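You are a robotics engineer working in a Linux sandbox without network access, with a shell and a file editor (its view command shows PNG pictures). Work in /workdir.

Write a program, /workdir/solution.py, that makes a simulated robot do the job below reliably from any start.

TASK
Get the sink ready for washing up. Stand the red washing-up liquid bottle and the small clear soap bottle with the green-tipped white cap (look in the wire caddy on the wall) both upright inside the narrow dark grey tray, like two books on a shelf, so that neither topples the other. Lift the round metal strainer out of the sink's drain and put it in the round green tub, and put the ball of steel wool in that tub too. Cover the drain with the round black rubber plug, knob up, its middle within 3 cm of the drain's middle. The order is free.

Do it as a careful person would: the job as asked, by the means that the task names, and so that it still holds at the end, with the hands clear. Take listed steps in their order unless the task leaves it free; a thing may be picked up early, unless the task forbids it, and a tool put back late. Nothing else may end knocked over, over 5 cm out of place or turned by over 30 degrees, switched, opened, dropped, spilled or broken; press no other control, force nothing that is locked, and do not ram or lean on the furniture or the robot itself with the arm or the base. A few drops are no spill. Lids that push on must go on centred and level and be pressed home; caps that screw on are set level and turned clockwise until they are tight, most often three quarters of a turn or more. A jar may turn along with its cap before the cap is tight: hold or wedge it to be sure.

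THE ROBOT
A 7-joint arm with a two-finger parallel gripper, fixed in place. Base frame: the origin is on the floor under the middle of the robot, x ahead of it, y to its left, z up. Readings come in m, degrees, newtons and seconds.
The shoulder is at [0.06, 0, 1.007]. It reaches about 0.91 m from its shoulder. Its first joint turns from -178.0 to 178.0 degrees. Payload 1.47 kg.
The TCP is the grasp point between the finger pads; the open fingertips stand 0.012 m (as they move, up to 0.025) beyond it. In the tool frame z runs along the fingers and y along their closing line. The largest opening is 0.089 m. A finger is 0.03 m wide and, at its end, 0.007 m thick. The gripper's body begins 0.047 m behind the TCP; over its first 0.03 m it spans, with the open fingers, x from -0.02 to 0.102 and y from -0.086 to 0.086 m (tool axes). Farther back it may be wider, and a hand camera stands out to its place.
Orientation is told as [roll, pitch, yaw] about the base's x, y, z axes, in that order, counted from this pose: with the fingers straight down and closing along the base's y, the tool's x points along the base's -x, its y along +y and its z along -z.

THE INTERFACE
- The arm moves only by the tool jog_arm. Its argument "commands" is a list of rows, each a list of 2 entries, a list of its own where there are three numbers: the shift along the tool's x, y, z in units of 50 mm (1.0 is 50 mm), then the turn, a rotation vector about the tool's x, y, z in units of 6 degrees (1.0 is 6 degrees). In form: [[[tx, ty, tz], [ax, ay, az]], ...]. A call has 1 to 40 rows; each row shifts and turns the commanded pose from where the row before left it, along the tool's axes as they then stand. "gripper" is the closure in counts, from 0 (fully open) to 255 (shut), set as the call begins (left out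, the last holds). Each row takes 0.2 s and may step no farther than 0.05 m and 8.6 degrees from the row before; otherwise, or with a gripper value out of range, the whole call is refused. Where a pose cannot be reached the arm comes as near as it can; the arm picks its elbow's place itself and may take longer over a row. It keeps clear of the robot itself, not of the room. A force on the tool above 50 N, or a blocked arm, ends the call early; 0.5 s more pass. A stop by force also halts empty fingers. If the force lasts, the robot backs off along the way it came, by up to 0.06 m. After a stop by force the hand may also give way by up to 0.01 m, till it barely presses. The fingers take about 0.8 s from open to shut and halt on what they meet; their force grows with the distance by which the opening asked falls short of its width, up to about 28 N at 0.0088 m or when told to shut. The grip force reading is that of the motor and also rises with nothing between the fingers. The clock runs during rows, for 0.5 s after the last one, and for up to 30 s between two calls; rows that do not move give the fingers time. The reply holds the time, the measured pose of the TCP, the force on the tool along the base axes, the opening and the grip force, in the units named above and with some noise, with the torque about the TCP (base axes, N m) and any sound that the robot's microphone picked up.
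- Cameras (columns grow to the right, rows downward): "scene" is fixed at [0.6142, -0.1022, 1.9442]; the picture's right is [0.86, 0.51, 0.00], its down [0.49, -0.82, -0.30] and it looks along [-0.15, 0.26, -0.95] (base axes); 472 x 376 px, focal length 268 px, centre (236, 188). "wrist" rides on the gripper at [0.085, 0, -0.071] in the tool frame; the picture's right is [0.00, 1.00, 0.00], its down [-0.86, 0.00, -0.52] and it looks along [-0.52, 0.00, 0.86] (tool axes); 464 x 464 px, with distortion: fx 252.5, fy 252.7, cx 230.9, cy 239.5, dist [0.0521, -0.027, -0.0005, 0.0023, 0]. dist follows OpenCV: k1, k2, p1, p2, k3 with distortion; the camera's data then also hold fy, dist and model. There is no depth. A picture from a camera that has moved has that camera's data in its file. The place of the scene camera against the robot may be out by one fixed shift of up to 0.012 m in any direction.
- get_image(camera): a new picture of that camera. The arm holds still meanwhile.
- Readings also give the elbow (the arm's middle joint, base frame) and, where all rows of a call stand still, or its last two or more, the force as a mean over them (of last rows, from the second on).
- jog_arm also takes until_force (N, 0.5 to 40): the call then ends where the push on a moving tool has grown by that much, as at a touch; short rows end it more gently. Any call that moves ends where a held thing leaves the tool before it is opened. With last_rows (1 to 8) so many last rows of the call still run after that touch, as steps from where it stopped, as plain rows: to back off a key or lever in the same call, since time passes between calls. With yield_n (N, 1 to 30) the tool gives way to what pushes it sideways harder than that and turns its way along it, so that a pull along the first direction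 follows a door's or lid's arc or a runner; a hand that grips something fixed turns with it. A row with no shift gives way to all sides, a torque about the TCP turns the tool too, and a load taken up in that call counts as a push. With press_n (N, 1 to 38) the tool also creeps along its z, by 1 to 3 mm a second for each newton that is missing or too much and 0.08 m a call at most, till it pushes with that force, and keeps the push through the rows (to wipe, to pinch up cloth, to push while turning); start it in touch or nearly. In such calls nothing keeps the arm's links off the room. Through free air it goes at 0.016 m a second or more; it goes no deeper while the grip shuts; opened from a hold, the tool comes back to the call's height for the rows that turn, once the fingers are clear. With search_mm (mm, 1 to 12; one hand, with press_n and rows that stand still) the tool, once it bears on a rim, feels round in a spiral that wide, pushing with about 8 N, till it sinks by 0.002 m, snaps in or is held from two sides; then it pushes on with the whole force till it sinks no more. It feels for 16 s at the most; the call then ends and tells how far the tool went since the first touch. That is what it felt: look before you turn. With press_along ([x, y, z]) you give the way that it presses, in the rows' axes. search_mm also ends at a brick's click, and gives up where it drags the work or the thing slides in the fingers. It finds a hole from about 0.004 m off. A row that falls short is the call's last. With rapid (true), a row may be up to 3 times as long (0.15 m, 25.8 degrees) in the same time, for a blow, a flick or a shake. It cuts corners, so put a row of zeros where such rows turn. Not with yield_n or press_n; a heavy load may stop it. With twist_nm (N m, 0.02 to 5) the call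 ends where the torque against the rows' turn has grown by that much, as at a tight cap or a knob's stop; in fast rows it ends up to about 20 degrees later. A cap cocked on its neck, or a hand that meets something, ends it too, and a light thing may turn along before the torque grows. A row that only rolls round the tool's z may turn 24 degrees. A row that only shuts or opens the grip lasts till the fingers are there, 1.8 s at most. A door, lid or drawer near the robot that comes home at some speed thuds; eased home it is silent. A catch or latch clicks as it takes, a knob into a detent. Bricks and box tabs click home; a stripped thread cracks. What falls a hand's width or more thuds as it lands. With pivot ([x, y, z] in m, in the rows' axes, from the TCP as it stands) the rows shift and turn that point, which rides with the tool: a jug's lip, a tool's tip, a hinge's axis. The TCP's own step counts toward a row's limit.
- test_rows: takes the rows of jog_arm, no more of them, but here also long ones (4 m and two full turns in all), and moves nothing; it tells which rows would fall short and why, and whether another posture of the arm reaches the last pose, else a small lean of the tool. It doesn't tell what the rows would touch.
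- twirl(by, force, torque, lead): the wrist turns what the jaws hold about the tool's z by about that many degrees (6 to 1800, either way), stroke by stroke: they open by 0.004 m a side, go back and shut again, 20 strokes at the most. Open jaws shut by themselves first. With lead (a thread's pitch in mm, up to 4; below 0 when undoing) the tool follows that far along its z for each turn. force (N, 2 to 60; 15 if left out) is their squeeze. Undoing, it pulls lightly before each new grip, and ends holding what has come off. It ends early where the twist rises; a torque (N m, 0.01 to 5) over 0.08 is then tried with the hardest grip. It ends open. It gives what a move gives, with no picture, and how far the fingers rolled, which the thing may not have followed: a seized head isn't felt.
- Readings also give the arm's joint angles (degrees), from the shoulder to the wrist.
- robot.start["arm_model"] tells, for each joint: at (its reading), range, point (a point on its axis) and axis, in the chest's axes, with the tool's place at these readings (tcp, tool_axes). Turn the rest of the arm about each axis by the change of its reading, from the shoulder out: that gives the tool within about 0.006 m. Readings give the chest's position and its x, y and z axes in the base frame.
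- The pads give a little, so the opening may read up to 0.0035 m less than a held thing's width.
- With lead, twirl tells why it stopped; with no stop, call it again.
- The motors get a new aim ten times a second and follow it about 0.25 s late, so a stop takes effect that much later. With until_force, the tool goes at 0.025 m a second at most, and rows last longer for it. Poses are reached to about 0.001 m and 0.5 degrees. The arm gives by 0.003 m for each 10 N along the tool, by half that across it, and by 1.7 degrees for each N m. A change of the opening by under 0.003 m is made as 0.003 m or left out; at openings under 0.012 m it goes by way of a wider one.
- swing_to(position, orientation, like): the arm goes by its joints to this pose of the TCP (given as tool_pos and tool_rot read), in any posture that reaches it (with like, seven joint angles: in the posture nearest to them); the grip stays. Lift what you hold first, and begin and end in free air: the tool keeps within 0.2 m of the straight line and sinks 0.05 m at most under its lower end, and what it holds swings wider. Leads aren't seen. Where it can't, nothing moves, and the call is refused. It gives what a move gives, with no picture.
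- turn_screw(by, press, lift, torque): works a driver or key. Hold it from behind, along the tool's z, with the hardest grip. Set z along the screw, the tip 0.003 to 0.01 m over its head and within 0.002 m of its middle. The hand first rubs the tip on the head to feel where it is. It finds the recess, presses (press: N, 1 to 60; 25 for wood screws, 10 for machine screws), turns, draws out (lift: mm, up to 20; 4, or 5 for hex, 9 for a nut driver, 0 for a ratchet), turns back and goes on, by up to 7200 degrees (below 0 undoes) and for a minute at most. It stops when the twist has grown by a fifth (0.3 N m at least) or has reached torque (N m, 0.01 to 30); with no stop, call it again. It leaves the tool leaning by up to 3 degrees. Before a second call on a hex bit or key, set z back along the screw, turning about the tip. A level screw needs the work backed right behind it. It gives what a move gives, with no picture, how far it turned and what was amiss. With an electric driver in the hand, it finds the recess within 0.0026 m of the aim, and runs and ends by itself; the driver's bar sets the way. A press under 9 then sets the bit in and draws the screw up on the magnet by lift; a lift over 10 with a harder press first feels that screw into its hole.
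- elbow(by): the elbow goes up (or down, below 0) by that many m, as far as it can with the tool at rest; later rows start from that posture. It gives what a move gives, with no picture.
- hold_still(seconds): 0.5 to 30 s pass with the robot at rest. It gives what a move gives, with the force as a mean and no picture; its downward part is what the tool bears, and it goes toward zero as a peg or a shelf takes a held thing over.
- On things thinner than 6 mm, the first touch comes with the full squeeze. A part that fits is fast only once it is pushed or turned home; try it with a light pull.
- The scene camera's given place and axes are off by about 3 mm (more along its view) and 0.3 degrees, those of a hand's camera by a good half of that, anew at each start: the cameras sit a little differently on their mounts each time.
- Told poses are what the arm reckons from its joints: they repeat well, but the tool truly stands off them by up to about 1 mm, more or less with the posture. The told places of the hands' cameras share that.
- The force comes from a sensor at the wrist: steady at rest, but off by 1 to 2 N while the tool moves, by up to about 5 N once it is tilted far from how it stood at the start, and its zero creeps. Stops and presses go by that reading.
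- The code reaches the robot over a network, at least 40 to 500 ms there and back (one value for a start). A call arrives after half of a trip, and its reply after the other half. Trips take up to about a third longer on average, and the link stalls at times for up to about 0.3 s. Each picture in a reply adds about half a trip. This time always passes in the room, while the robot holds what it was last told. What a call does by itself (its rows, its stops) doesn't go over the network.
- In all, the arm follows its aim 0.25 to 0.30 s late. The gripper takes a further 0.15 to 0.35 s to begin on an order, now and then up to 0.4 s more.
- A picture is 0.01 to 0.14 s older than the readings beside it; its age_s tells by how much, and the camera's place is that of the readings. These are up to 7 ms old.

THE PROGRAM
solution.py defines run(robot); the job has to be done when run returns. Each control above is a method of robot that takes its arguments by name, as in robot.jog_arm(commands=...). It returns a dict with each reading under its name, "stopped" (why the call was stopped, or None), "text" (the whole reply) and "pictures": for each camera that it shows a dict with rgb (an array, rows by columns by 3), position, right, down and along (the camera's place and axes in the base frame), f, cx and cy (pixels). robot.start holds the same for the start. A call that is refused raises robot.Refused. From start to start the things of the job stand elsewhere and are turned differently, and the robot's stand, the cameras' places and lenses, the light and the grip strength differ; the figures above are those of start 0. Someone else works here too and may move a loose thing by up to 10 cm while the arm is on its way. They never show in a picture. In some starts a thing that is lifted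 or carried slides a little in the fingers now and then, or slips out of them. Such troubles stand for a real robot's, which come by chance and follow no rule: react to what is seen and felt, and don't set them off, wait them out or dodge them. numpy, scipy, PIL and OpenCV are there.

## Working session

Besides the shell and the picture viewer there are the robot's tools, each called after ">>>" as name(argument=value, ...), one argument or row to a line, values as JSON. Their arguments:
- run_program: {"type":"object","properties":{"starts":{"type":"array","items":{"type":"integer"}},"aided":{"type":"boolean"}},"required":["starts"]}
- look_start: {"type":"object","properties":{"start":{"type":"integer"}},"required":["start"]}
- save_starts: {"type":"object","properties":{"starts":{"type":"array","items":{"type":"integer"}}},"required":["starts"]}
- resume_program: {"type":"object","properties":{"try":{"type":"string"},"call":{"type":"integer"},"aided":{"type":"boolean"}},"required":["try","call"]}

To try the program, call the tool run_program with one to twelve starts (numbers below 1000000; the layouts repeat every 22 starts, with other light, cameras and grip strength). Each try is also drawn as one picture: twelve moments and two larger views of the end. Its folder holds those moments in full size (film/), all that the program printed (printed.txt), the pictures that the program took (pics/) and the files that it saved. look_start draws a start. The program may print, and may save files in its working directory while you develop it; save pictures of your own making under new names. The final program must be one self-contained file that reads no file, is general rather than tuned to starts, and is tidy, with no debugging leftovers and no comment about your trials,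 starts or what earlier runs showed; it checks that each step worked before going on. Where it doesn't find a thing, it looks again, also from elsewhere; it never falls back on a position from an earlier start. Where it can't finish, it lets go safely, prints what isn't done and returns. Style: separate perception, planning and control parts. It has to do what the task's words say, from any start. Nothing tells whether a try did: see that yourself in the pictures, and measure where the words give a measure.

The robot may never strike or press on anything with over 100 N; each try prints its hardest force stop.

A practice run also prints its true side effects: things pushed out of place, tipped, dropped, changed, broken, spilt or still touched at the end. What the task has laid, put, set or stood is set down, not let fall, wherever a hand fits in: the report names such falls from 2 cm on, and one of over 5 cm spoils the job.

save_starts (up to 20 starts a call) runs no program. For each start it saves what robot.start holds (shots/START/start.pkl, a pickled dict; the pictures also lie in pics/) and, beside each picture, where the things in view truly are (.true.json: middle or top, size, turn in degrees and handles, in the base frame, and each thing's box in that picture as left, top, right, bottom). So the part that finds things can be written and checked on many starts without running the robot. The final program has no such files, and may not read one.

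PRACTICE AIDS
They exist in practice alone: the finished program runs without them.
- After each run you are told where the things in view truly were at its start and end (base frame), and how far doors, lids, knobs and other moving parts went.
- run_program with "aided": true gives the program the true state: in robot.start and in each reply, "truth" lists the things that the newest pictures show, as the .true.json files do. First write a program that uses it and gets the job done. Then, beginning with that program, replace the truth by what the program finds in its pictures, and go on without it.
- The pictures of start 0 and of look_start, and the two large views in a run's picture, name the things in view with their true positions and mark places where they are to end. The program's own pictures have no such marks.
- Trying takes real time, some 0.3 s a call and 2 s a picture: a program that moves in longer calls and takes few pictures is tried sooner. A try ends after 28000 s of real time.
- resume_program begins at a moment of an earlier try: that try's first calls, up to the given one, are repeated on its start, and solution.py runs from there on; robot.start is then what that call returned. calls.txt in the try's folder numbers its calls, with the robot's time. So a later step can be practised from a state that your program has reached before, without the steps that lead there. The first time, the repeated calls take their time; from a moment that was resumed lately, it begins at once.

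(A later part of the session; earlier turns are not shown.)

>>> run_program(
  starts=[0,14,15,16,17,18,19,20,21,22],
  aided=true,
)

```text
start 0: the program ran to its end; ended at 519 s after 313 calls; force stops 0; side effects: none; picture: runs/020_start0/film.png
truly, at the start (base frame, m): washing-up liquid bottle middle [0.597, -0.158, 0.921], turned 51.0 degrees; door tray top [0.648, 0.053, 0.824], turned -58.0 degrees; dish soap bottle middle [0.497, 0.647, 0.995], turned -84.0 degrees; drain strainer middle [0.389, 0.456, 0.629], turned -45.0 degrees; small plastic tub middle [0.772, -0.182, 0.852], turned -46.0 degrees; steel scourer middle [0.82, -0.042, 0.835], turned -45.0 degrees; sink plug middle [0.514, -0.056, 0.835], turned -74.0 degrees; plug hole top [0.389, 0.456, 0.654], turned -45.0 degrees; cap of the red washing-up liquid bottle middle [0.597, -0.158, 1.018], turned 51.0 degrees; storage tray middle [0.648, 0.053, 0.861], turned -58.0 degrees
truly, at the end (base frame, m): washing-up liquid bottle middle [0.621, 0.093, 0.925], turned 128.0 degrees; door tray top [0.648, 0.053, 0.824], turned -58.0 degrees; dish soap bottle middle [0.675, 0.011, 0.875], turned -51.0 degrees; drain strainer middle [0.758, -0.179, 0.851], turned -112.0 degrees; small plastic tub middle [0.772, -0.182, 0.852], turned -46.0 degrees; steel scourer middle [0.795, -0.199, 0.839], turned -27.0 degrees; sink plug middle [0.387, 0.458, 0.669], turned 4.0 degrees; plug hole top [0.389, 0.456, 0.654], turned -45.0 degrees; cap of the red washing-up liquid bottle middle [0.621, 0.093, 1.022], turned 128.0 degrees; soap bottle cap middle [0.675, 0.011, 0.932], turned -51.0 degrees; storage tray middle [0.648, 0.053, 0.861], turned -58.0 degrees; swivel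 spout middle [0.588, 0.367, 0.958], turned to 41.0 degrees (shut 41.0, open 0.0); wire utensil holder middle [0.809, 0.212, 0.935], turned -45.0 degrees; rubber band middle [0.59, 0.422, 1.026]; microfibre towel middle [0.712, 0.391, 1.189], its own corners [[0.681, 0.44, 1.033], [0.759, 0.363, 1.072], [0.732, 0.354, 1.079], [0.681, 0.404, 1.063]], 6% lying open; mixer lever middle [0.594, 0.468, 1.071], turned to -0.0 degrees (shut 0.0, open 24.0)
truly, parts that move: swivel spout turns from 41 (shut) to 0 (open) degrees: 41 at the start, 41 to 41 on the way, 41 at the end; mixer lever turns from 0 (shut) to 24 (open) degrees: -0 at the start, -0 to -0 on the way, -0 at the end; filter tap knob turns from 0 (shut) to 90 (open) degrees: -0 at the start, -0 to -0 on the way, -0 at the end; hot-cold swing of the mixer lever turns from 41 (shut) to -41 (open) degrees: 41 at the start, 41 to 41 on the way, 41 at the end; top drawer of the right unit slides from 0 (shut) to 455 (open) mm: 0 at the start, 0 to 0 on the way, 0 at the end

start 14: the program ran to its end; ended at 305 s after 167 calls; force stops 0; side effects: none; picture: runs/020_start14/film.png
truly, at the start (base frame, m): washing-up liquid bottle middle [0.36, -0.487, 0.921], turned 16.0 degrees; door tray top [0.486, -0.436, 0.824], turned 89.0 degrees; dish soap bottle middle [0.745, 0.1, 0.995], turned -90.0 degrees; drain strainer middle [0.547, 0.047, 0.629], turned -90.0 degrees; small plastic tub middle [0.279, -0.673, 0.852], turned 92.0 degrees; steel scourer middle [0.464, -0.645, 0.835], turned -15.0 degrees; sink plug middle [0.3, -0.328, 0.835], turned -121.0 degrees; plug hole top [0.547, 0.047, 0.654], turned -90.0 degrees; mixer lever middle [0.7, -0.09, 1.071], turned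 to -0.0 degrees (shut 0.0, open 24.0); rubber band middle [0.666, -0.12, 1.026]; rubber band middle [0.669, -0.117, 1.025]; rubber band middle [0.674, -0.113, 1.025]; rubber band middle [0.677, -0.11, 1.025]; rubber band middle [0.68, -0.107, 1.025]; rubber band middle [0.683, -0.105, 1.024]; hot-cold swing of the mixer lever middle [0.71, -0.081, 1.051], turned to 41.0 degrees (shut 41.0, open -41.0)
truly, at the end (base frame, m): washing-up liquid bottle middle [0.487, -0.391, 0.925], turned 89.0 degrees; dish soap bottle middle [0.488, -0.487, 0.875], turned 91.0 degrees; drain strainer middle [0.268, -0.665, 0.851], turned -131.0 degrees; small plastic tub middle [0.279, -0.673, 0.852], turned 92.0 degrees; steel scourer middle [0.29, -0.701, 0.839], turned 1.0 degrees; sink plug middle [0.55, 0.048, 0.669], turned -63.0 degrees; plug hole top [0.547, 0.047, 0.654], turned -90.0 degrees; cap of the red washing-up liquid bottle middle [0.487, -0.391, 1.022], turned 89.0 degrees; soap bottle cap middle [0.488, -0.487, 0.932], turned 91.0 degrees; storage tray middle [0.486, -0.436, 0.861], turned 89.0 degrees; wire utensil holder middle [0.672, -0.422, 0.935], turned -90.0 degrees; swivel spout middle [0.626, -0.157, 0.958], turned to 41.0 degrees (shut 41.0, open 0.0); microfibre towel middle [0.73, -0.227, 1.189], its own corners [[0.743, -0.171, 1.033], [0.744, -0.28, 1.072], [0.718, -0.268, 1.079], [0.717, -0.197, 1.063]], 6% lying open; cutting board middle [0.778, -0.45, 0.949], turned -90.0 degrees; mixer lever middle [0.7, -0.09, 1.071], turned to -0.0 degrees (shut 0.0, open 24.0); lace curtain middle [0.811, -0.478, 1.293], its own corners [[0.804, -0.246, 1.083], [0.809, -0.71, 1.084], [0.811, -0.705, 1.503], [0.8, -0.25, 1.503]], 4% lying open
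truly, parts that move: mixer lever turns from 0 (shut) to 24 (open) degrees: -0 at the start, -0 to -0 on the way, -0 at the end; hot-cold swing of the mixer lever turns from 41 (shut) to -41 (open) degrees: 41 at the start, 41 to 41 on the way, 41 at the end; swivel spout turns from 41 (shut) to 0 (open) degrees: 41 at the start, 41 to 41 on the way, 41 at the end; filter tap knob turns from 0 (shut) to 90 (open) degrees: -0 at the start, -0 to -0 on the way, -0 at the end; top drawer of the right unit slides from 0 (shut) to 455 (open) mm: 0 at the start, 0 to 0 on the way, 0 at the end

start 15: the program ran to its end; ended at 675 s after 373 calls; force stops 0; side effects: strainer was dropped, not set down; drain strainer was let fall 21 cm into its place; picture: runs/020_start15/film.png
truly, at the start (base frame, m): washing-up liquid bottle middle [0.365, -0.519, 0.921], turned 79.0 degrees; door tray top [0.608, -0.4, 0.824], turned -65.0 degrees; dish soap bottle middle [0.852, 0.113, 0.995], turned 20.0 degrees; drain strainer middle [0.647, 0.047, 0.629], turned -90.0 degrees; small plastic tub middle [0.451, -0.701, 0.852], turned -62.0 degrees; steel scourer middle [0.6, -0.61, 0.835], turned -90.0 degrees; sink plug middle [0.406, -0.327, 0.836], turned 12.0 degrees; plug hole top [0.647, 0.047, 0.654], turned -90.0 degrees
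truly, at the end (base frame, m): washing-up liquid bottle middle [0.588, -0.359, 0.925], turned 115.0 degrees; door tray top [0.608, -0.4, 0.824], turned -65.0 degrees; dish soap bottle middle [0.629, -0.445, 0.875], turned -65.0 degrees; drain strainer middle [0.519, -0.027, 0.674], turned -83.0 degrees; small plastic tub middle [0.451, -0.701, 0.852], turned -62.0 degrees; steel scourer middle [0.47, -0.731, 0.839], turned -82.0 degrees; sink plug middle [0.646, 0.05, 0.669], turned 60.0 degrees; plug hole top [0.647, 0.047, 0.654], turned -90.0 degrees; cap of the red washing-up liquid bottle middle [0.588, -0.359, 1.022], turned 115.0 degrees; soap bottle cap middle [0.629, -0.445, 0.932], turned -65.0 degrees; storage tray middle [0.608, -0.4, 0.861], turned -65.0 degrees; swivel spout middle [0.726, -0.157, 0.958], turned to 41.0 degrees (shut 41.0, open 0.0); wire utensil holder middle [0.772, -0.422, 0.935], turned -90.0 degrees; microfibre towel middle [0.83, -0.227, 1.189], its own corners [[0.843, -0.171, 1.033], [0.844, -0.28, 1.072], [0.818, -0.268, 1.079], [0.817, -0.197, 1.063]], 6% lying open; mixer lever middle [0.8, -0.09, 1.071], turned to -0.0 degrees (shut 0.0, open 24.0); cutting board middle [0.878, -0.45, 0.949], turned -90.0 degrees
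truly, parts that move: swivel spout turns from 41 (shut) to 0 (open) degrees: 41 at the start, 41 to 41 on the way, 41 at the end; filter tap knob turns from 0 (shut) to 90 (open) degrees: -0 at the start, -0 to -0 on the way, -0 at the end; mixer lever turns from 0 (shut) to 24 (open) degrees: -0 at the start, -0 to -0 on the way, -0 at the end; hot-cold swing of the mixer lever turns from 41 (shut) to -41 (open) degrees: 41 at the start, 41 to 41 on the way, 41 at the end; top drawer of the right unit slides from 0 (shut) to 455 (open) mm: 0 at the start, 0 to 0 on the way, 0 at the end
Not done: put the strainer in the tub (the strainer isn't to be seen).

start 16: the program ran to its end; ended at 337 s after 166 calls; force stops 0; side effects: none; picture: runs/020_start16/film.png
truly, at the start (base frame, m): washing-up liquid bottle middle [0.283, -0.534, 0.921], turned -11.0 degrees; door tray top [0.456, -0.461, 0.824], turned -94.0 degrees; dish soap bottle middle [0.767, 0.049, 0.995], turned 109.0 degrees; drain strainer middle [0.547, -0.003, 0.629], turned -90.0 degrees; small plastic tub middle [0.294, -0.684, 0.852], turned 77.0 degrees; steel scourer middle [0.482, -0.671, 0.835], turned 84.0 degrees; sink plug middle [0.332, -0.384, 0.835], turned -9.0 degrees; plug hole top [0.547, -0.003, 0.654], turned -90.0 degrees; rubber band end middle [0.629, -0.233, 0.985]; rubber band middle [0.666, -0.17, 1.026]; rubber band middle [0.669, -0.167, 1.025]; swivel spout middle [0.626, -0.207, 0.958], turned to 41.0 degrees (shut 41.0, open 0.0); rubber band middle [0.674, -0.162, 1.025]; rubber band middle [0.677, -0.16, 1.025]; rubber band middle [0.68, -0.157, 1.025]; mixer lever middle [0.7, -0.139, 1.071], turned to -0.0 degrees (shut 0.0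, open 24.0)
truly, at the end (base frame, m): washing-up liquid bottle middle [0.451, -0.505, 0.925], turned 85.0 degrees; door tray top [0.456, -0.461, 0.824], turned -94.0 degrees; dish soap bottle middle [0.461, -0.412, 0.875], turned 79.0 degrees; drain strainer middle [0.285, -0.709, 0.851], turned -85.0 degrees; small plastic tub middle [0.295, -0.711, 0.852], turned 86.0 degrees; steel scourer middle [0.325, -0.719, 0.839], turned 148.0 degrees; sink plug middle [0.549, -0.004, 0.669], turned 46.0 degrees; plug hole top [0.547, -0.003, 0.654], turned -90.0 degrees; cap of the red washing-up liquid bottle middle [0.451, -0.505, 1.022], turned 85.0 degrees; soap bottle cap middle [0.461, -0.412, 0.932], turned 79.0 degrees; storage tray middle [0.456, -0.461, 0.861], turned -94.0 degrees; swivel spout middle [0.626, -0.207, 0.958], turned to 41.0 degrees (shut 41.0, open 0.0); wire utensil holder middle [0.672, -0.472, 0.935], turned -90.0 degrees; rubber band middle [0.666, -0.17, 1.026]; rubber band middle [0.669, -0.167, 1.025]; microfibre towel middle [0.73, -0.277, 1.189], its own corners [[0.743, -0.221, 1.033], [0.744, -0.33, 1.072], [0.718, -0.318, 1.079], [0.717, -0.246, 1.063]], 6% lying open
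truly, parts that move: swivel spout turns from 41 (shut) to 0 (open) degrees: 41 at the start, 41 to 41 on the way, 41 at the end; mixer lever turns from 0 (shut) to 24 (open) degrees: -0 at the start, -0 to -0 on the way, -0 at the end; hot-cold swing of the mixer lever turns from 41 (shut) to -41 (open) degrees: 41 at the start, 41 to 41 on the way, 41 at the end; top drawer of the right unit slides from 0 (shut) to 455 (open) mm: 0 at the start, 0 to 0 on the way, 0 at the end; second drawer of the right unit slides from 0 (shut) to 455 (open) mm: 0 at the start, 0 to 0 on the way, 0 at the end; filter tap knob turns from 0 (shut) to 90 (open) degrees: -0 at the start, -0 to -0 on the way, -0 at the end

start 17: the program ran to its end; ended at 316 s after 163 calls; force stops 0; side effects: none; picture: runs/020_start17/film.png
truly, at the start (base frame, m): washing-up liquid bottle middle [0.383, -0.544, 0.921], turned 5.0 degrees; door tray top [0.52, -0.43, 0.824], turned -90.0 degrees; dish soap bottle middle [0.795, 0.1, 0.995], turned -90.0 degrees; drain strainer middle [0.597, 0.047, 0.629], turned -90.0 degrees; small plastic tub middle [0.337, -0.704, 0.852], turned -99.0 degrees; steel scourer middle [0.55, -0.61, 0.835], turned -90.0 degrees; sink plug middle [0.392, -0.391, 0.835], turned 172.0 degrees; plug hole top [0.597, 0.047, 0.654], turned -90.0 degrees
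truly, at the end (base frame, m): washing-up liquid bottle middle [0.519, -0.475, 0.925], turned 89.0 degrees; door tray top [0.52, -0.43, 0.824], turned -90.0 degrees; dish soap bottle middle [0.518, -0.379, 0.875], turned -88.0 degrees; drain strainer middle [0.328, -0.694, 0.856], turned -149.0 degrees; small plastic tub middle [0.339, -0.707, 0.852], turned -99.0 degrees; steel scourer middle [0.36, -0.739, 0.839], turned -76.0 degrees; sink plug middle [0.6, 0.048, 0.669], turned -129.0 degrees; plug hole top [0.597, 0.047, 0.654], turned -90.0 degrees; cap of the red washing-up liquid bottle middle [0.519, -0.475, 1.022], turned 89.0 degrees; soap bottle cap middle [0.518, -0.379, 0.932], turned -88.0 degrees; storage tray middle [0.52, -0.43, 0.861], turned -90.0 degrees; swivel spout middle [0.676, -0.157, 0.958], turned to 41.0 degrees (shut 41.0, open 0.0); wire utensil holder middle [0.722, -0.422, 0.935], turned -90.0 degrees; rubber band middle [0.716, -0.12, 1.026]; microfibre towel middle [0.78, -0.227, 1.189], its own corners [[0.793, -0.171, 1.033], [0.794, -0.28, 1.072], [0.768, -0.268, 1.079], [0.767, -0.197, 1.063]], 6% lying open; mixer lever middle [0.75, -0.09, 1.071], turned to -0.0 degrees (shut 0.0, open 24.0)
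truly, parts that move: swivel spout turns from 41 (shut) to 0 (open) degrees: 41 at the start, 41 to 41 on the way, 41 at the end; mixer lever turns from 0 (shut) to 24 (open) degrees: -0 at the start, -0 to -0 on the way, -0 at the end; hot-cold swing of the mixer lever turns from 41 (shut) to -41 (open) degrees: 41 at the start, 41 to 41 on the way, 41 at the end; top drawer of the right unit slides from 0 (shut) to 455 (open) mm: 0 at the start, 0 to 0 on the way, 0 at the end

start 18: the program ran to its end; ended at 685 s after 463 calls; force stops 0; side effects: sink plug was dropped, not set down; picture: runs/020_start18/film.png
truly, at the start (base frame, m): washing-up liquid bottle middle [0.257, -0.539, 0.921], turned -124.0 degrees; door tray top [0.422, -0.398, 0.824], turned 90.0 degrees; dish soap bottle middle [0.745, 0.1, 0.995], turned -90.0 degrees; drain strainer middle [0.547, 0.047, 0.629], turned -90.0 degrees; small plastic tub middle [0.345, -0.726, 0.852], turned 87.0 degrees; steel scourer middle [0.5, -0.61, 0.835], turned -90.0 degrees; sink plug middle [0.284, -0.358, 0.835], turned 14.0 degrees; plug hole top [0.547, 0.047, 0.654], turned -90.0 degrees; rubber band middle [0.666, -0.12, 1.026]; rubber band middle [0.669, -0.117, 1.025]; rubber band middle [0.674, -0.113, 1.025]; mixer lever middle [0.7, -0.09, 1.071], turned to -0.0 degrees (shut 0.0, open 24.0); rubber band end middle [0.629, -0.184, 0.985]; rubber band middle [0.677, -0.11, 1.025]; rubber band middle [0.68, -0.107, 1.025]; rubber band middle [0.683, -0.105, 1.024]
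truly, at the end (base frame, m): washing-up liquid bottle middle [0.424, -0.353, 0.925], turned 88.0 degrees; door tray top [0.424, -0.397, 0.824], turned 88.0 degrees; dish soap bottle middle [0.424, -0.448, 0.875], turned 91.0 degrees; drain strainer middle [0.335, -0.716, 0.855], turned -166.0 degrees; small plastic tub middle [0.347, -0.731, 0.852], turned 88.0 degrees; steel scourer middle [0.358, -0.768, 0.839], turned -56.0 degrees; sink plug middle [0.422, -0.09, 0.677], turned -134.0 degrees; plug hole top [0.547, 0.047, 0.654], turned -90.0 degrees; cap of the red washing-up liquid bottle middle [0.424, -0.353, 1.022], turned 88.0 degrees; soap bottle cap middle [0.424, -0.448, 0.932], turned 91.0 degrees; storage tray middle [0.424, -0.397, 0.861], turned 88.0 degrees; swivel spout middle [0.626, -0.157, 0.958], turned to 41.0 degrees (shut 41.0, open 0.0); wire utensil holder middle [0.672, -0.422, 0.935], turned -90.0 degrees; microfibre towel middle [0.73, -0.227, 1.189], its own corners [[0.743, -0.171, 1.033], [0.744, -0.28, 1.072], [0.718, -0.268, 1.079], [0.717, -0.197, 1.063]], 6% lying open; mixer lever middle [0.7, -0.09, 1.071], turned to -0.0 degrees (shut 0.0, open 24.0)
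truly, parts that move: mixer lever turns from 0 (shut) to 24 (open) degrees: -0 at the start, -0 to -0 on the way, -0 at the end; swivel spout turns from 41 (shut) to 0 (open) degrees: 41 at the start, 41 to 41 on the way, 41 at the end; filter tap knob turns from 0 (shut) to 90 (open) degrees: -0 at the start, -0 to -0 on the way, -0 at the end; hot-cold swing of the mixer lever turns from 41 (shut) to -41 (open) degrees: 41 at the start, 41 to 41 on the way, 41 at the end; top drawer of the right unit slides from 0 (shut) to 455 (open) mm: 0 at the start, 0 to 0 on the way, 0 at the end; second drawer of the right unit slides from 0 (shut) to 455 (open) mm: 0 at the start, 0 to 0 on the way, 0 at the end
Not done: cover the drain with the plug (the plug doesn't stay put).

start 19: the program ran to its end; ended at 348 s after 165 calls; force stops 0; side effects: none; picture: runs/020_start19/film.png
truly, at the start (base frame, m): washing-up liquid bottle middle [0.26, -0.538, 0.921], turned -91.0 degrees; door tray top [0.507, -0.41, 0.825], turned 115.0 degrees; dish soap bottle middle [0.767, 0.045, 0.995], turned 100.0 degrees; drain strainer middle [0.547, -0.003, 0.629], turned -90.0 degrees; small plastic tub middle [0.369, -0.73, 0.852], turned -8.0 degrees; steel scourer middle [0.5, -0.66, 0.835], turned -90.0 degrees; sink plug middle [0.287, -0.413, 0.835], turned -161.0 degrees; plug hole top [0.547, -0.003, 0.654], turned -90.0 degrees; rubber band end middle [0.629, -0.234, 0.985]; rubber band middle [0.666, -0.17, 1.026]; rubber band middle [0.669, -0.167, 1.025]; rubber band middle [0.674, -0.163, 1.025]; rubber band middle [0.677, -0.16, 1.025]; mixer lever middle [0.7, -0.14, 1.071], turned to -0.0 degrees (shut 0.0, open 24.0); swivel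 spout middle [0.626, -0.207, 0.958], turned to 41.0 degrees (shut 41.0, open 0.0); rubber band middle [0.68, -0.157, 1.025]
truly, at the end (base frame, m): washing-up liquid bottle middle [0.485, -0.371, 0.927], turned -63.0 degrees; door tray top [0.507, -0.41, 0.825], turned 115.0 degrees; dish soap bottle middle [0.528, -0.458, 0.876], turned 115.0 degrees; drain strainer middle [0.358, -0.721, 0.852], turned -165.0 degrees; small plastic tub middle [0.369, -0.73, 0.852], turned -8.0 degrees; steel scourer middle [0.383, -0.753, 0.839], turned -135.0 degrees; sink plug middle [0.549, -0.004, 0.669], turned -101.0 degrees; plug hole top [0.547, -0.003, 0.654], turned -90.0 degrees; cap of the red washing-up liquid bottle middle [0.485, -0.372, 1.024], turned -63.0 degrees; soap bottle cap middle [0.528, -0.459, 0.933], turned 115.0 degrees; rubber band end middle [0.629, -0.234, 0.985]; storage tray middle [0.507, -0.411, 0.862], turned 115.0 degrees; swivel spout middle [0.626, -0.207, 0.958], turned to 41.0 degrees (shut 41.0, open 0.0); microfibre towel middle [0.73, -0.277, 1.189], its own corners [[0.743, -0.221, 1.033], [0.744, -0.33, 1.072], [0.718, -0.318, 1.079], [0.717, -0.247, 1.063]], 6% lying open; wire utensil holder middle [0.672, -0.472, 0.935], turned -90.0 degrees; mixer lever middle [0.7, -0.14, 1.071], turned to -0.0 degrees (shut 0.0, open 24.0)
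truly, parts that move: mixer lever turns from 0 (shut) to 24 (open) degrees: -0 at the start, -0 to -0 on the way, -0 at the end; swivel spout turns from 41 (shut) to 0 (open) degrees: 41 at the start, 41 to 41 on the way, 41 at the end; filter tap knob turns from 0 (shut) to 90 (open) degrees: -0 at the start, -0 to -0 on the way, -0 at the end; hot-cold swing of the mixer lever turns from 41 (shut) to -41 (open) degrees: 41 at the start, 41 to 41 on the way, 41 at the end; top drawer of the right unit slides from 0 (shut) to 455 (open) mm: 0 at the start, 0 to 0 on the way, 0 at the end

start 20: the program ran to its end; ended at 271 s after 142 calls; force stops 0; side effects: none; picture: runs/020_start20/film.png
truly, at the start (base frame, m): washing-up liquid bottle middle [0.324, -0.496, 0.921], turned -12.0 degrees; door tray top [0.483, -0.351, 0.824], turned -101.0 degrees; dish soap bottle middle [0.745, 0.15, 0.995], turned -90.0 degrees; drain strainer middle [0.547, 0.097, 0.629], turned -90.0 degrees; small plastic tub middle [0.322, -0.642, 0.852], turned -10.0 degrees; steel scourer middle [0.5, -0.56, 0.835], turned -90.0 degrees; sink plug middle [0.286, -0.293, 0.835], turned -15.0 degrees; plug hole top [0.547, 0.097, 0.654], turned -90.0 degrees; mixer lever middle [0.7, -0.04, 1.071], turned to -0.0 degrees (shut 0.0, open 24.0); rubber band middle [0.666, -0.07, 1.026]; rubber band middle [0.669, -0.067, 1.025]; rubber band middle [0.674, -0.063, 1.025]; rubber band middle [0.677, -0.06, 1.025]; rubber band middle [0.68, -0.057, 1.025]; rubber band middle [0.683, -0.055, 1.024]; hot-cold swing of the mixer lever middle [0.71, -0.031, 1.051], turned to 41.0 degrees (shut 41.0, open -41.0)
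truly, at the end (base frame, m): washing-up liquid bottle middle [0.474, -0.395, 0.925], turned 88.0 degrees; door tray top [0.483, -0.351, 0.824], turned -101.0 degrees; dish soap bottle middle [0.491, -0.301, 0.875], turned -99.0 degrees; drain strainer middle [0.318, -0.628, 0.854], turned -153.0 degrees; small plastic tub middle [0.325, -0.645, 0.852], turned -10.0 degrees; steel scourer middle [0.34, -0.684, 0.844], turned -35.0 degrees; sink plug middle [0.551, 0.102, 0.669], turned 77.0 degrees; plug hole top [0.547, 0.097, 0.654], turned -90.0 degrees; cap of the red washing-up liquid bottle middle [0.474, -0.395, 1.022], turned 88.0 degrees; soap bottle cap middle [0.491, -0.301, 0.932], turned -99.0 degrees; storage tray middle [0.483, -0.351, 0.861], turned -101.0 degrees; swivel spout middle [0.626, -0.107, 0.958], turned to 41.0 degrees (shut 41.0, open 0.0); wire utensil holder middle [0.672, -0.372, 0.935], turned -90.0 degrees; microfibre towel middle [0.73, -0.177, 1.189], its own corners [[0.743, -0.121, 1.033], [0.744, -0.23, 1.072], [0.718, -0.218, 1.079], [0.717, -0.147, 1.063]], 6% lying open; mixer lever middle [0.7, -0.04, 1.071], turned to -0.0 degrees (shut 0.0, open 24.0); cutting board middle [0.778, -0.4, 0.949], turned -90.0 degrees
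truly, parts that move: mixer lever turns from 0 (shut) to 24 (open) degrees: -0 at the start, -0 to -0 on the way, -0 at the end; hot-cold swing of the mixer lever turns from 41 (shut) to -41 (open) degrees: 41 at the start, 41 to 41 on the way, 41 at the end; swivel spout turns from 41 (shut) to 0 (open) degrees: 41 at the start, 41 to 41 on the way, 41 at the end; filter tap knob turns from 0 (shut) to 90 (open) degrees: -0 at the start, -0 to -0 on the way, -0 at the end

start 21: the program ran to its end; ended at 632 s after 416 calls; force stops 0; side effects: sink plug was dropped, not set down; picture: runs/020_start21/film.png
truly, at the start (base frame, m): washing-up liquid bottle middle [0.377, -0.511, 0.921], turned -167.0 degrees; door tray top [0.63, -0.416, 0.824], turned 86.0 degrees; dish soap bottle middle [0.845, 0.1, 0.995], turned -90.0 degrees; drain strainer middle [0.647, 0.047, 0.629], turned -90.0 degrees; small plastic tub middle [0.412, -0.71, 0.852], turned -72.0 degrees; steel scourer middle [0.6, -0.61, 0.835], turned -90.0 degrees; sink plug middle [0.45, -0.369, 0.835], turned 20.0 degrees; plug hole top [0.647, 0.047, 0.654], turned -90.0 degrees; cap of the red washing-up liquid bottle middle [0.377, -0.511, 1.018], turned -167.0 degrees
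truly, at the end (base frame, m): washing-up liquid bottle middle [0.628, -0.46, 0.925], turned -94.0 degrees; door tray top [0.63, -0.416, 0.824], turned 86.0 degrees; dish soap bottle middle [0.633, -0.367, 0.875], turned -95.0 degrees; drain strainer middle [0.406, -0.699, 0.847], turned -171.0 degrees; small plastic tub middle [0.412, -0.711, 0.852], turned -72.0 degrees; steel scourer middle [0.431, -0.744, 0.839], turned -130.0 degrees; sink plug middle [0.528, -0.234, 0.838], turned 52.0 degrees; plug hole top [0.647, 0.047, 0.654], turned -90.0 degrees; cap of the red washing-up liquid bottle middle [0.628, -0.46, 1.022], turned -94.0 degrees; soap bottle cap middle [0.633, -0.367, 0.932], turned -95.0 degrees; storage tray middle [0.63, -0.416, 0.861], turned 86.0 degrees; wire utensil holder middle [0.772, -0.422, 0.935], turned -90.0 degrees; swivel spout middle [0.726, -0.157, 0.958], turned to 41.0 degrees (shut 41.0, open 0.0); microfibre towel middle [0.83, -0.227, 1.189], its own corners [[0.843, -0.171, 1.033], [0.844, -0.28, 1.072], [0.818, -0.268, 1.079], [0.817, -0.197, 1.063]], 6% lying open; mixer lever middle [0.8, -0.09, 1.071], turned to -0.0 degrees (shut 0.0, open 24.0); cutting board middle [0.878, -0.45, 0.949], turned -90.0 degrees
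truly, parts that move: swivel spout turns from 41 (shut) to 0 (open) degrees: 41 at the start, 41 to 41 on the way, 41 at the end; filter tap knob turns from 0 (shut) to 90 (open) degrees: -0 at the start, -0 to -0 on the way, -0 at the end; mixer lever turns from 0 (shut) to 24 (open) degrees: -0 at the start, -0 to -0 on the way, -0 at the end; hot-cold swing of the mixer lever turns from 41 (shut) to -41 (open) degrees: 41 at the start, 41 to 41 on the way, 41 at the end; top drawer of the right unit slides from 0 (shut) to 455 (open) mm: 0 at the start, 0 to 0 on the way, 0 at the end; second drawer of the right unit slides from 0 (shut) to 455 (open) mm: 0 at the start, 0 to 0 on the way, 0 at the end
Not done: cover the drain with the plug (the plug doesn't stay put).

start 22: the program ran to its end; ended at 314 s after 176 calls; force stops 0; side effects: none; picture: runs/020_start22/film.png
truly, at the start (base frame, m): washing-up liquid bottle middle [0.597, -0.158, 0.921], turned 51.0 degrees; door tray top [0.648, 0.053, 0.824], turned -58.0 degrees; dish soap bottle middle [0.497, 0.647, 0.995], turned -84.0 degrees; drain strainer middle [0.389, 0.456, 0.629], turned -45.0 degrees; small plastic tub middle [0.772, -0.182, 0.852], turned -46.0 degrees; steel scourer middle [0.82, -0.042, 0.835], turned -45.0 degrees; sink plug middle [0.514, -0.056, 0.835], turned -74.0 degrees; plug hole top [0.389, 0.456, 0.654], turned -45.0 degrees; cap of the red washing-up liquid bottle middle [0.597, -0.158, 1.018], turned 51.0 degrees
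truly, at the end (base frame, m): washing-up liquid bottle middle [0.63, 0.093, 0.925], turned 121.0 degrees; door tray top [0.648, 0.053, 0.824], turned -58.0 degrees; dish soap bottle middle [0.676, 0.007, 0.875], turned 128.0 degrees; drain strainer middle [0.764, -0.186, 0.851], turned -85.0 degrees; small plastic tub middle [0.773, -0.182, 0.852], turned -46.0 degrees; steel scourer middle [0.809, -0.19, 0.839], turned -17.0 degrees; sink plug middle [0.391, 0.458, 0.669], turned -14.0 degrees; plug hole top [0.389, 0.456, 0.654], turned -45.0 degrees; cap of the red washing-up liquid bottle middle [0.63, 0.093, 1.022], turned 121.0 degrees; soap bottle cap middle [0.676, 0.007, 0.932], turned 128.0 degrees; storage tray middle [0.648, 0.053, 0.861], turned -58.0 degrees; swivel spout middle [0.588, 0.367, 0.958], turned to 41.0 degrees (shut 41.0, open 0.0); wire utensil holder middle [0.809, 0.212, 0.935], turned -45.0 degrees; microfibre towel middle [0.712, 0.391, 1.189], its own corners [[0.681, 0.44, 1.033], [0.759, 0.363, 1.072], [0.732, 0.354, 1.079], [0.681, 0.404, 1.063]], 6% lying open; mixer lever middle [0.594, 0.468, 1.071], turned to -0.0 degrees (shut 0.0, open 24.0); cutting board middle [0.904, 0.268, 0.949], turned -45.0 degrees
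truly, parts that move: swivel spout turns from 41 (shut) to 0 (open) degrees: 41 at the start, 41 to 41 on the way, 41 at the end; mixer lever turns from 0 (shut) to 24 (open) degrees: -0 at the start, -0 to -0 on the way, -0 at the end; hot-cold swing of the mixer lever turns from 41 (shut) to -41 (open) degrees: 41 at the start, 41 to 41 on the way, 41 at the end; top drawer of the right unit slides from 0 (shut) to 455 (open) mm: 0 at the start, 0 to 0 on the way, 0 at the end
```

```bash
cd /workdir; ls; wc -l src/*.py; cat build.sh; cat dev/drop_plan.txt; cat dev/x_drop.py
```

```text
build.sh
dev
pics
runs
shots
solution.py
src
src_before_lying
src_before_sunk
start0
view
  192 src/a_model.py
  656 src/b_perception.py
  502 src/c_planning.py
  123 src/d_control.py
  328 src/e_job.py
 1801 total
#!/bin/bash
cd /workdir
python3 - "$@" <<'P'
import glob,sys
s='\n\n'.join(open(f).read() for f in sorted(glob.glob('src/*.py')))
if 'dev' in sys.argv: s+=open('dev/hook.py').read()
for a in sys.argv[1:]:
    if a.endswith('.py'): s+=open(a).read()
open('solution.py','w').write(s)
compile(s,'solution.py','exec')
P
{0:('soap',2,0.7),14:('strainer',1,1.0),15:('strainer',3,0.6),16:('strainer',4,0.5),17:('plug',2,0.5),18:('plug',3,0.5),19:('wool',2,0.4),20:('wool',2,0.8),21:('plug',2,0.9),22:('soap',4,0.8)}


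# ---- experiment: the program itself lets a thing fall once, to practise the recovery
import os as _os, re as _re
_START=int(_re.search(r'start(\d+)',_os.getcwd()).group(1)) if _re.search(r'start(\d+)',_os.getcwd()) else 0
_PLAN=eval(open('/workdir/dev/drop_plan.txt').read()).get(_START) if _os.path.exists('/workdir/dev/drop_plan.txt') else PLAN.get(_START)
_X=dict(n=0,done=False)
def _drop(arm):
    _X['done']=True; _log('DROP',arm.load.name,_D['job'].scene.room.inner(arm.tool.place).round(3))
    arm.robot.jog_arm(commands=[arm.STILL]*3,gripper=0)
    arm._moved(arm.robot.jog_arm(commands=[arm.STILL]*6,gripper=255))
    arm.load,arm.dropped=None,arm.load
    raise Setback('forced')
def _due(arm):
    if _X['done'] or not _PLAN or not arm.load or arm.load.name!=_PLAN[0]: return False
    _X['n']+=1
    return _X['n']==_PLAN[1]
_sl,_sw=Arm.slide,Arm.swing
def _slide(self,goal,step=0.02,touch=None):
    if _due(self):
        _sl(self,between(self.tool,goal,_PLAN[2]),step,touch); _drop(self)
    return _sl(self,goal,step,touch)
def _swing(self,pose,joints):
    if _due(self):
        j=self.joints+_PLAN[2]*(joints-self.joints)
        _sw(self,_D['job'].planner.arm.pose(j),j); _drop(self)
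    return _sw(self,pose,joints)
Arm.slide,Arm.swing=_slide,_swing
```

```bash
cd /workdir; cat src/a_model.py
```

```text
"""Gets the sink ready for washing up.

Both bottles are stood in the tray, the steel wool and the strainer go into the tub, and the plug
covers the drain. The file has five parts: what the things and the kitchen measure, perception,
planning, control, and the job that ties them together. Lengths are in m, angles in radians.
"""
from collections import Counter
from contextlib import suppress
from copy import copy
from dataclasses import dataclass, field, replace
from itertools import permutations, product

import cv2
import numpy as np
from scipy.sparse.csgraph import dijkstra
from scipy.spatial.transform import Rotation

# ======================================================================================
# Shapes and sizes
# ======================================================================================

UP = np.array([0.0, 0.0, 1.0])
DEG = np.pi / 180

COUNTER_Z = 0.82
BASIN_Z = 0.66
DRAIN_Z = 0.654
STRAINER_SEAT_Z = 0.616
CADDY_Z = 0.943
CADDY_RAIL_Z = 1.003
TRAY_FLOOR_Z = COUNTER_Z + 0.004
TUB_FLOOR_Z = COUNTER_Z + 0.005

# Rectangles (x from, x to, y from, y to) about the drain; x runs to the wall, y along it.
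SINK_RIM = (-0.270, 0.198, -0.318, 0.318)
BASIN = (-0.237, 0.160, -0.266, 0.266)
BASIN_FLOOR = (-0.19, 0.11, -0.21, 0.21)
WORKTOP = (-0.333, 0.12, -0.862, -0.28)     # from the sink to the bottle brush
CADDY = (0.165, 0.255, 0.0, 0.25)


def about_z(angle):
    cos, sin = np.cos(angle), np.sin(angle)
    return np.array([[cos, -sin, 0.0], [sin, cos, 0.0], [0.0, 0.0, 1.0]])


def heading(angle):
    return np.array([np.cos(angle), np.sin(angle), 0.0])


def wrap(angle, period=2 * np.pi):
    return (angle + period / 2) % period - period / 2


def unit(vectors):
    return vectors / np.maximum(np.linalg.norm(vectors, axis=-1, keepdims=True), 1e-12)


def at_height(point, z):
    return np.array([point[0], point[1], z])


def apart(a, b):
    """The level distance between two points."""
    return float(np.hypot(a[0] - b[0], a[1] - b[1]))


def within(point, rectangle, margin=0.0):
    x0, x1, y0, y1 = rectangle
    return x0 - margin <= point[0] <= x1 + margin and y0 - margin <= point[1] <= y1 + margin


@dataclass(frozen=True)
class Pose:
    """A place and three axes (the columns of `axes`). A thing's place is the middle of its foot."""
    place: np.ndarray
    axes: np.ndarray = field(default_factory=lambda: np.eye(3))

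    @classmethod
    def level(cls, x, y, z, yaw=0.0):
        return cls(np.array([x, y, z], float), about_z(yaw))

    @property
    def yaw(self):
        return float(np.arctan2(self.axes[1, 0], self.axes[0, 0]))

    @property
    def tilt(self):
        return float(np.arccos(np.clip(self.axes[2, 2], -1, 1)))

    @property
    def lies(self):
        return self.tilt > 30 * DEG

    @property
    def bearing(self):
        """The azimuth to which the top of a lying thing points."""
        return float(np.arctan2(self.axes[1, 2], self.axes[0, 2]))

    def outer(self, points):
        return np.asarray(points, float) @ self.axes.T + self.place

    def inner(self, points):
        return (np.asarray(points, float) - self.place) @ self.axes

    def shifted(self, by):
        return Pose(self.place + by, self.axes)

    def inverse(self):
        return Pose(-self.place @ self.axes, self.axes.T)

    def __matmul__(self, other):
        return Pose(self.outer(other.place), self.axes @ other.axes)


class Shape:
    """A stack of oval sections (height, half length, half width), told apart by a picture cue."""

    def __init__(self, sections, cue, contrast, squareness=2.0):
        self.sections = np.array(sections, float)
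        self.cue, self.contrast = cue, contrast
        self.height = self.sections[-1, 0]
        self.half = self.sections[:, 1:].max(axis=0)
        self.is_round = bool(np.allclose(*self.half))
        turn = np.linspace(0, 2 * np.pi, 48, endpoint=False)
        ring = np.stack([np.cos(turn), np.sin(turn)], axis=1)
        ring /= (np.abs(ring) ** squareness).sum(axis=1, keepdims=True) ** (1 / squareness)
        self.rings = np.array([np.c_[ring * [a, b], np.full(len(ring), z)] for z, a, b in sections])
        tangent = (np.roll(ring, -1, axis=0) - np.roll(ring, 1, axis=0)) * self.half
        self.normals = unit(np.c_[tangent[:, 1], -tangent[:, 0]])
        self.points = self.rings.reshape(-1, 3)


SHAPES = {
    "tray": Shape([(0.0, 0.101, 0.026), (0.082, 0.112, 0.0335)], "slate", 0.35, squareness=9),
    "tub": Shape([(0.0, 0.064, 0.064), (0.064, 0.076, 0.076)], "green", 0.12),
    "plug": Shape([(0.0, 0.058, 0.058), (0.003, 0.058, 0.058)], "dark", 0.35),
    "wool": Shape([(0.003, 0.015, 0.015), (0.015, 0.025, 0.025), (0.027, 0.015, 0.015)],
                  "wiry", 0.25),
    "strainer": Shape([(0.0, 0.033, 0.033), (0.025, 0.0485, 0.0485)], "grey", 0.12),
    "red": Shape([(0.0, 0.036, 0.022), (0.008, 0.039, 0.025), (0.15, 0.039, 0.025),
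                  (0.168, 0.034, 0.022), (0.184, 0.016, 0.015)], "red", 0.16, squareness=2.6),
    "soap": Shape([(0.0, 0.033, 0.019), (0.005, 0.035, 0.021), (0.066, 0.035, 0.021),
                   (0.085, 0.019, 0.017)], "grey", 0.05, squareness=2.3),
}
RED_CAP = Shape([(0.187, 0.0155, 0.0155), (0.206, 0.0155, 0.0155)], "white", 0.3)
SOAP_CAP = Shape([(0.088, 0.019, 0.019), (0.1, 0.017, 0.017), (0.113, 0.0115, 0.0115),
                  (0.122, 0.007, 0.007), (0.125, 0.002, 0.002)], "white", 0.3)
SOAP_TIP = Shape([(0.113, 0.0112, 0.0112), (0.118, 0.0098, 0.0098), (0.122, 0.0068, 0.0068),
                  (0.125, 0.002, 0.002)], "green", 0.15)
CAPS = {"red": RED_CAP, "soap": SOAP_CAP}
MARKS = {"red": 0.092, "soap": 0.12}       # a bottle is looked for by this point of its axis
HOLDERS = {"wool": "tub", "soap": "tray", "red": "tray", "strainer": "tub", "plug": None}

FULL_OPENING = 0.089


def bulk(name):
    """Points all over a thing and its cap, in its own frame."""
    return np.vstack([shape.points for shape in (SHAPES[name], CAPS.get(name)) if shape])


def lying_axes(bearing, pitch=0.0):
    """The axes of a bottle on its flat side, with its top pointing to a bearing and raised by `pitch`."""
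    across, way = heading(bearing + np.pi / 2), np.cos(pitch) * heading(bearing) + np.sin(pitch) * UP
    return np.stack([across, np.cross(way, across), way], axis=1)


def laid(name, spot, bearing):
    """The pose of a bottle that lies flat with its mark over a spot."""
    return Pose(spot + SHAPES[name].half[1] * UP - MARKS[name] * heading(bearing), lying_axes(bearing))


def footing(name, pose):
    """The spot on which a thing stands, or over which a lying bottle has its mark."""
    if name not in CAPS or not pose.lies:
        return pose.place
    mark = pose.outer(MARKS[name] * UP)
    return at_height(mark, COUNTER_Z if mark[2] > COUNTER_Z else BASIN_Z)


def stands_in(holder, pose, point):
    """Whether a point is over the floor of the tray or the tub that has this pose."""
    x, y, _ = pose.inner(point)
    return abs(x) < 0.085 and abs(y) < 0.02 if holder == "tray" else np.hypot(x, y) < 0.06


def fingertip(opening):
    """How far the fingertips stand beyond the TCP; they advance as the grip closes."""
    return 0.025 - 0.012 * (opening / FULL_OPENING) ** 3
```

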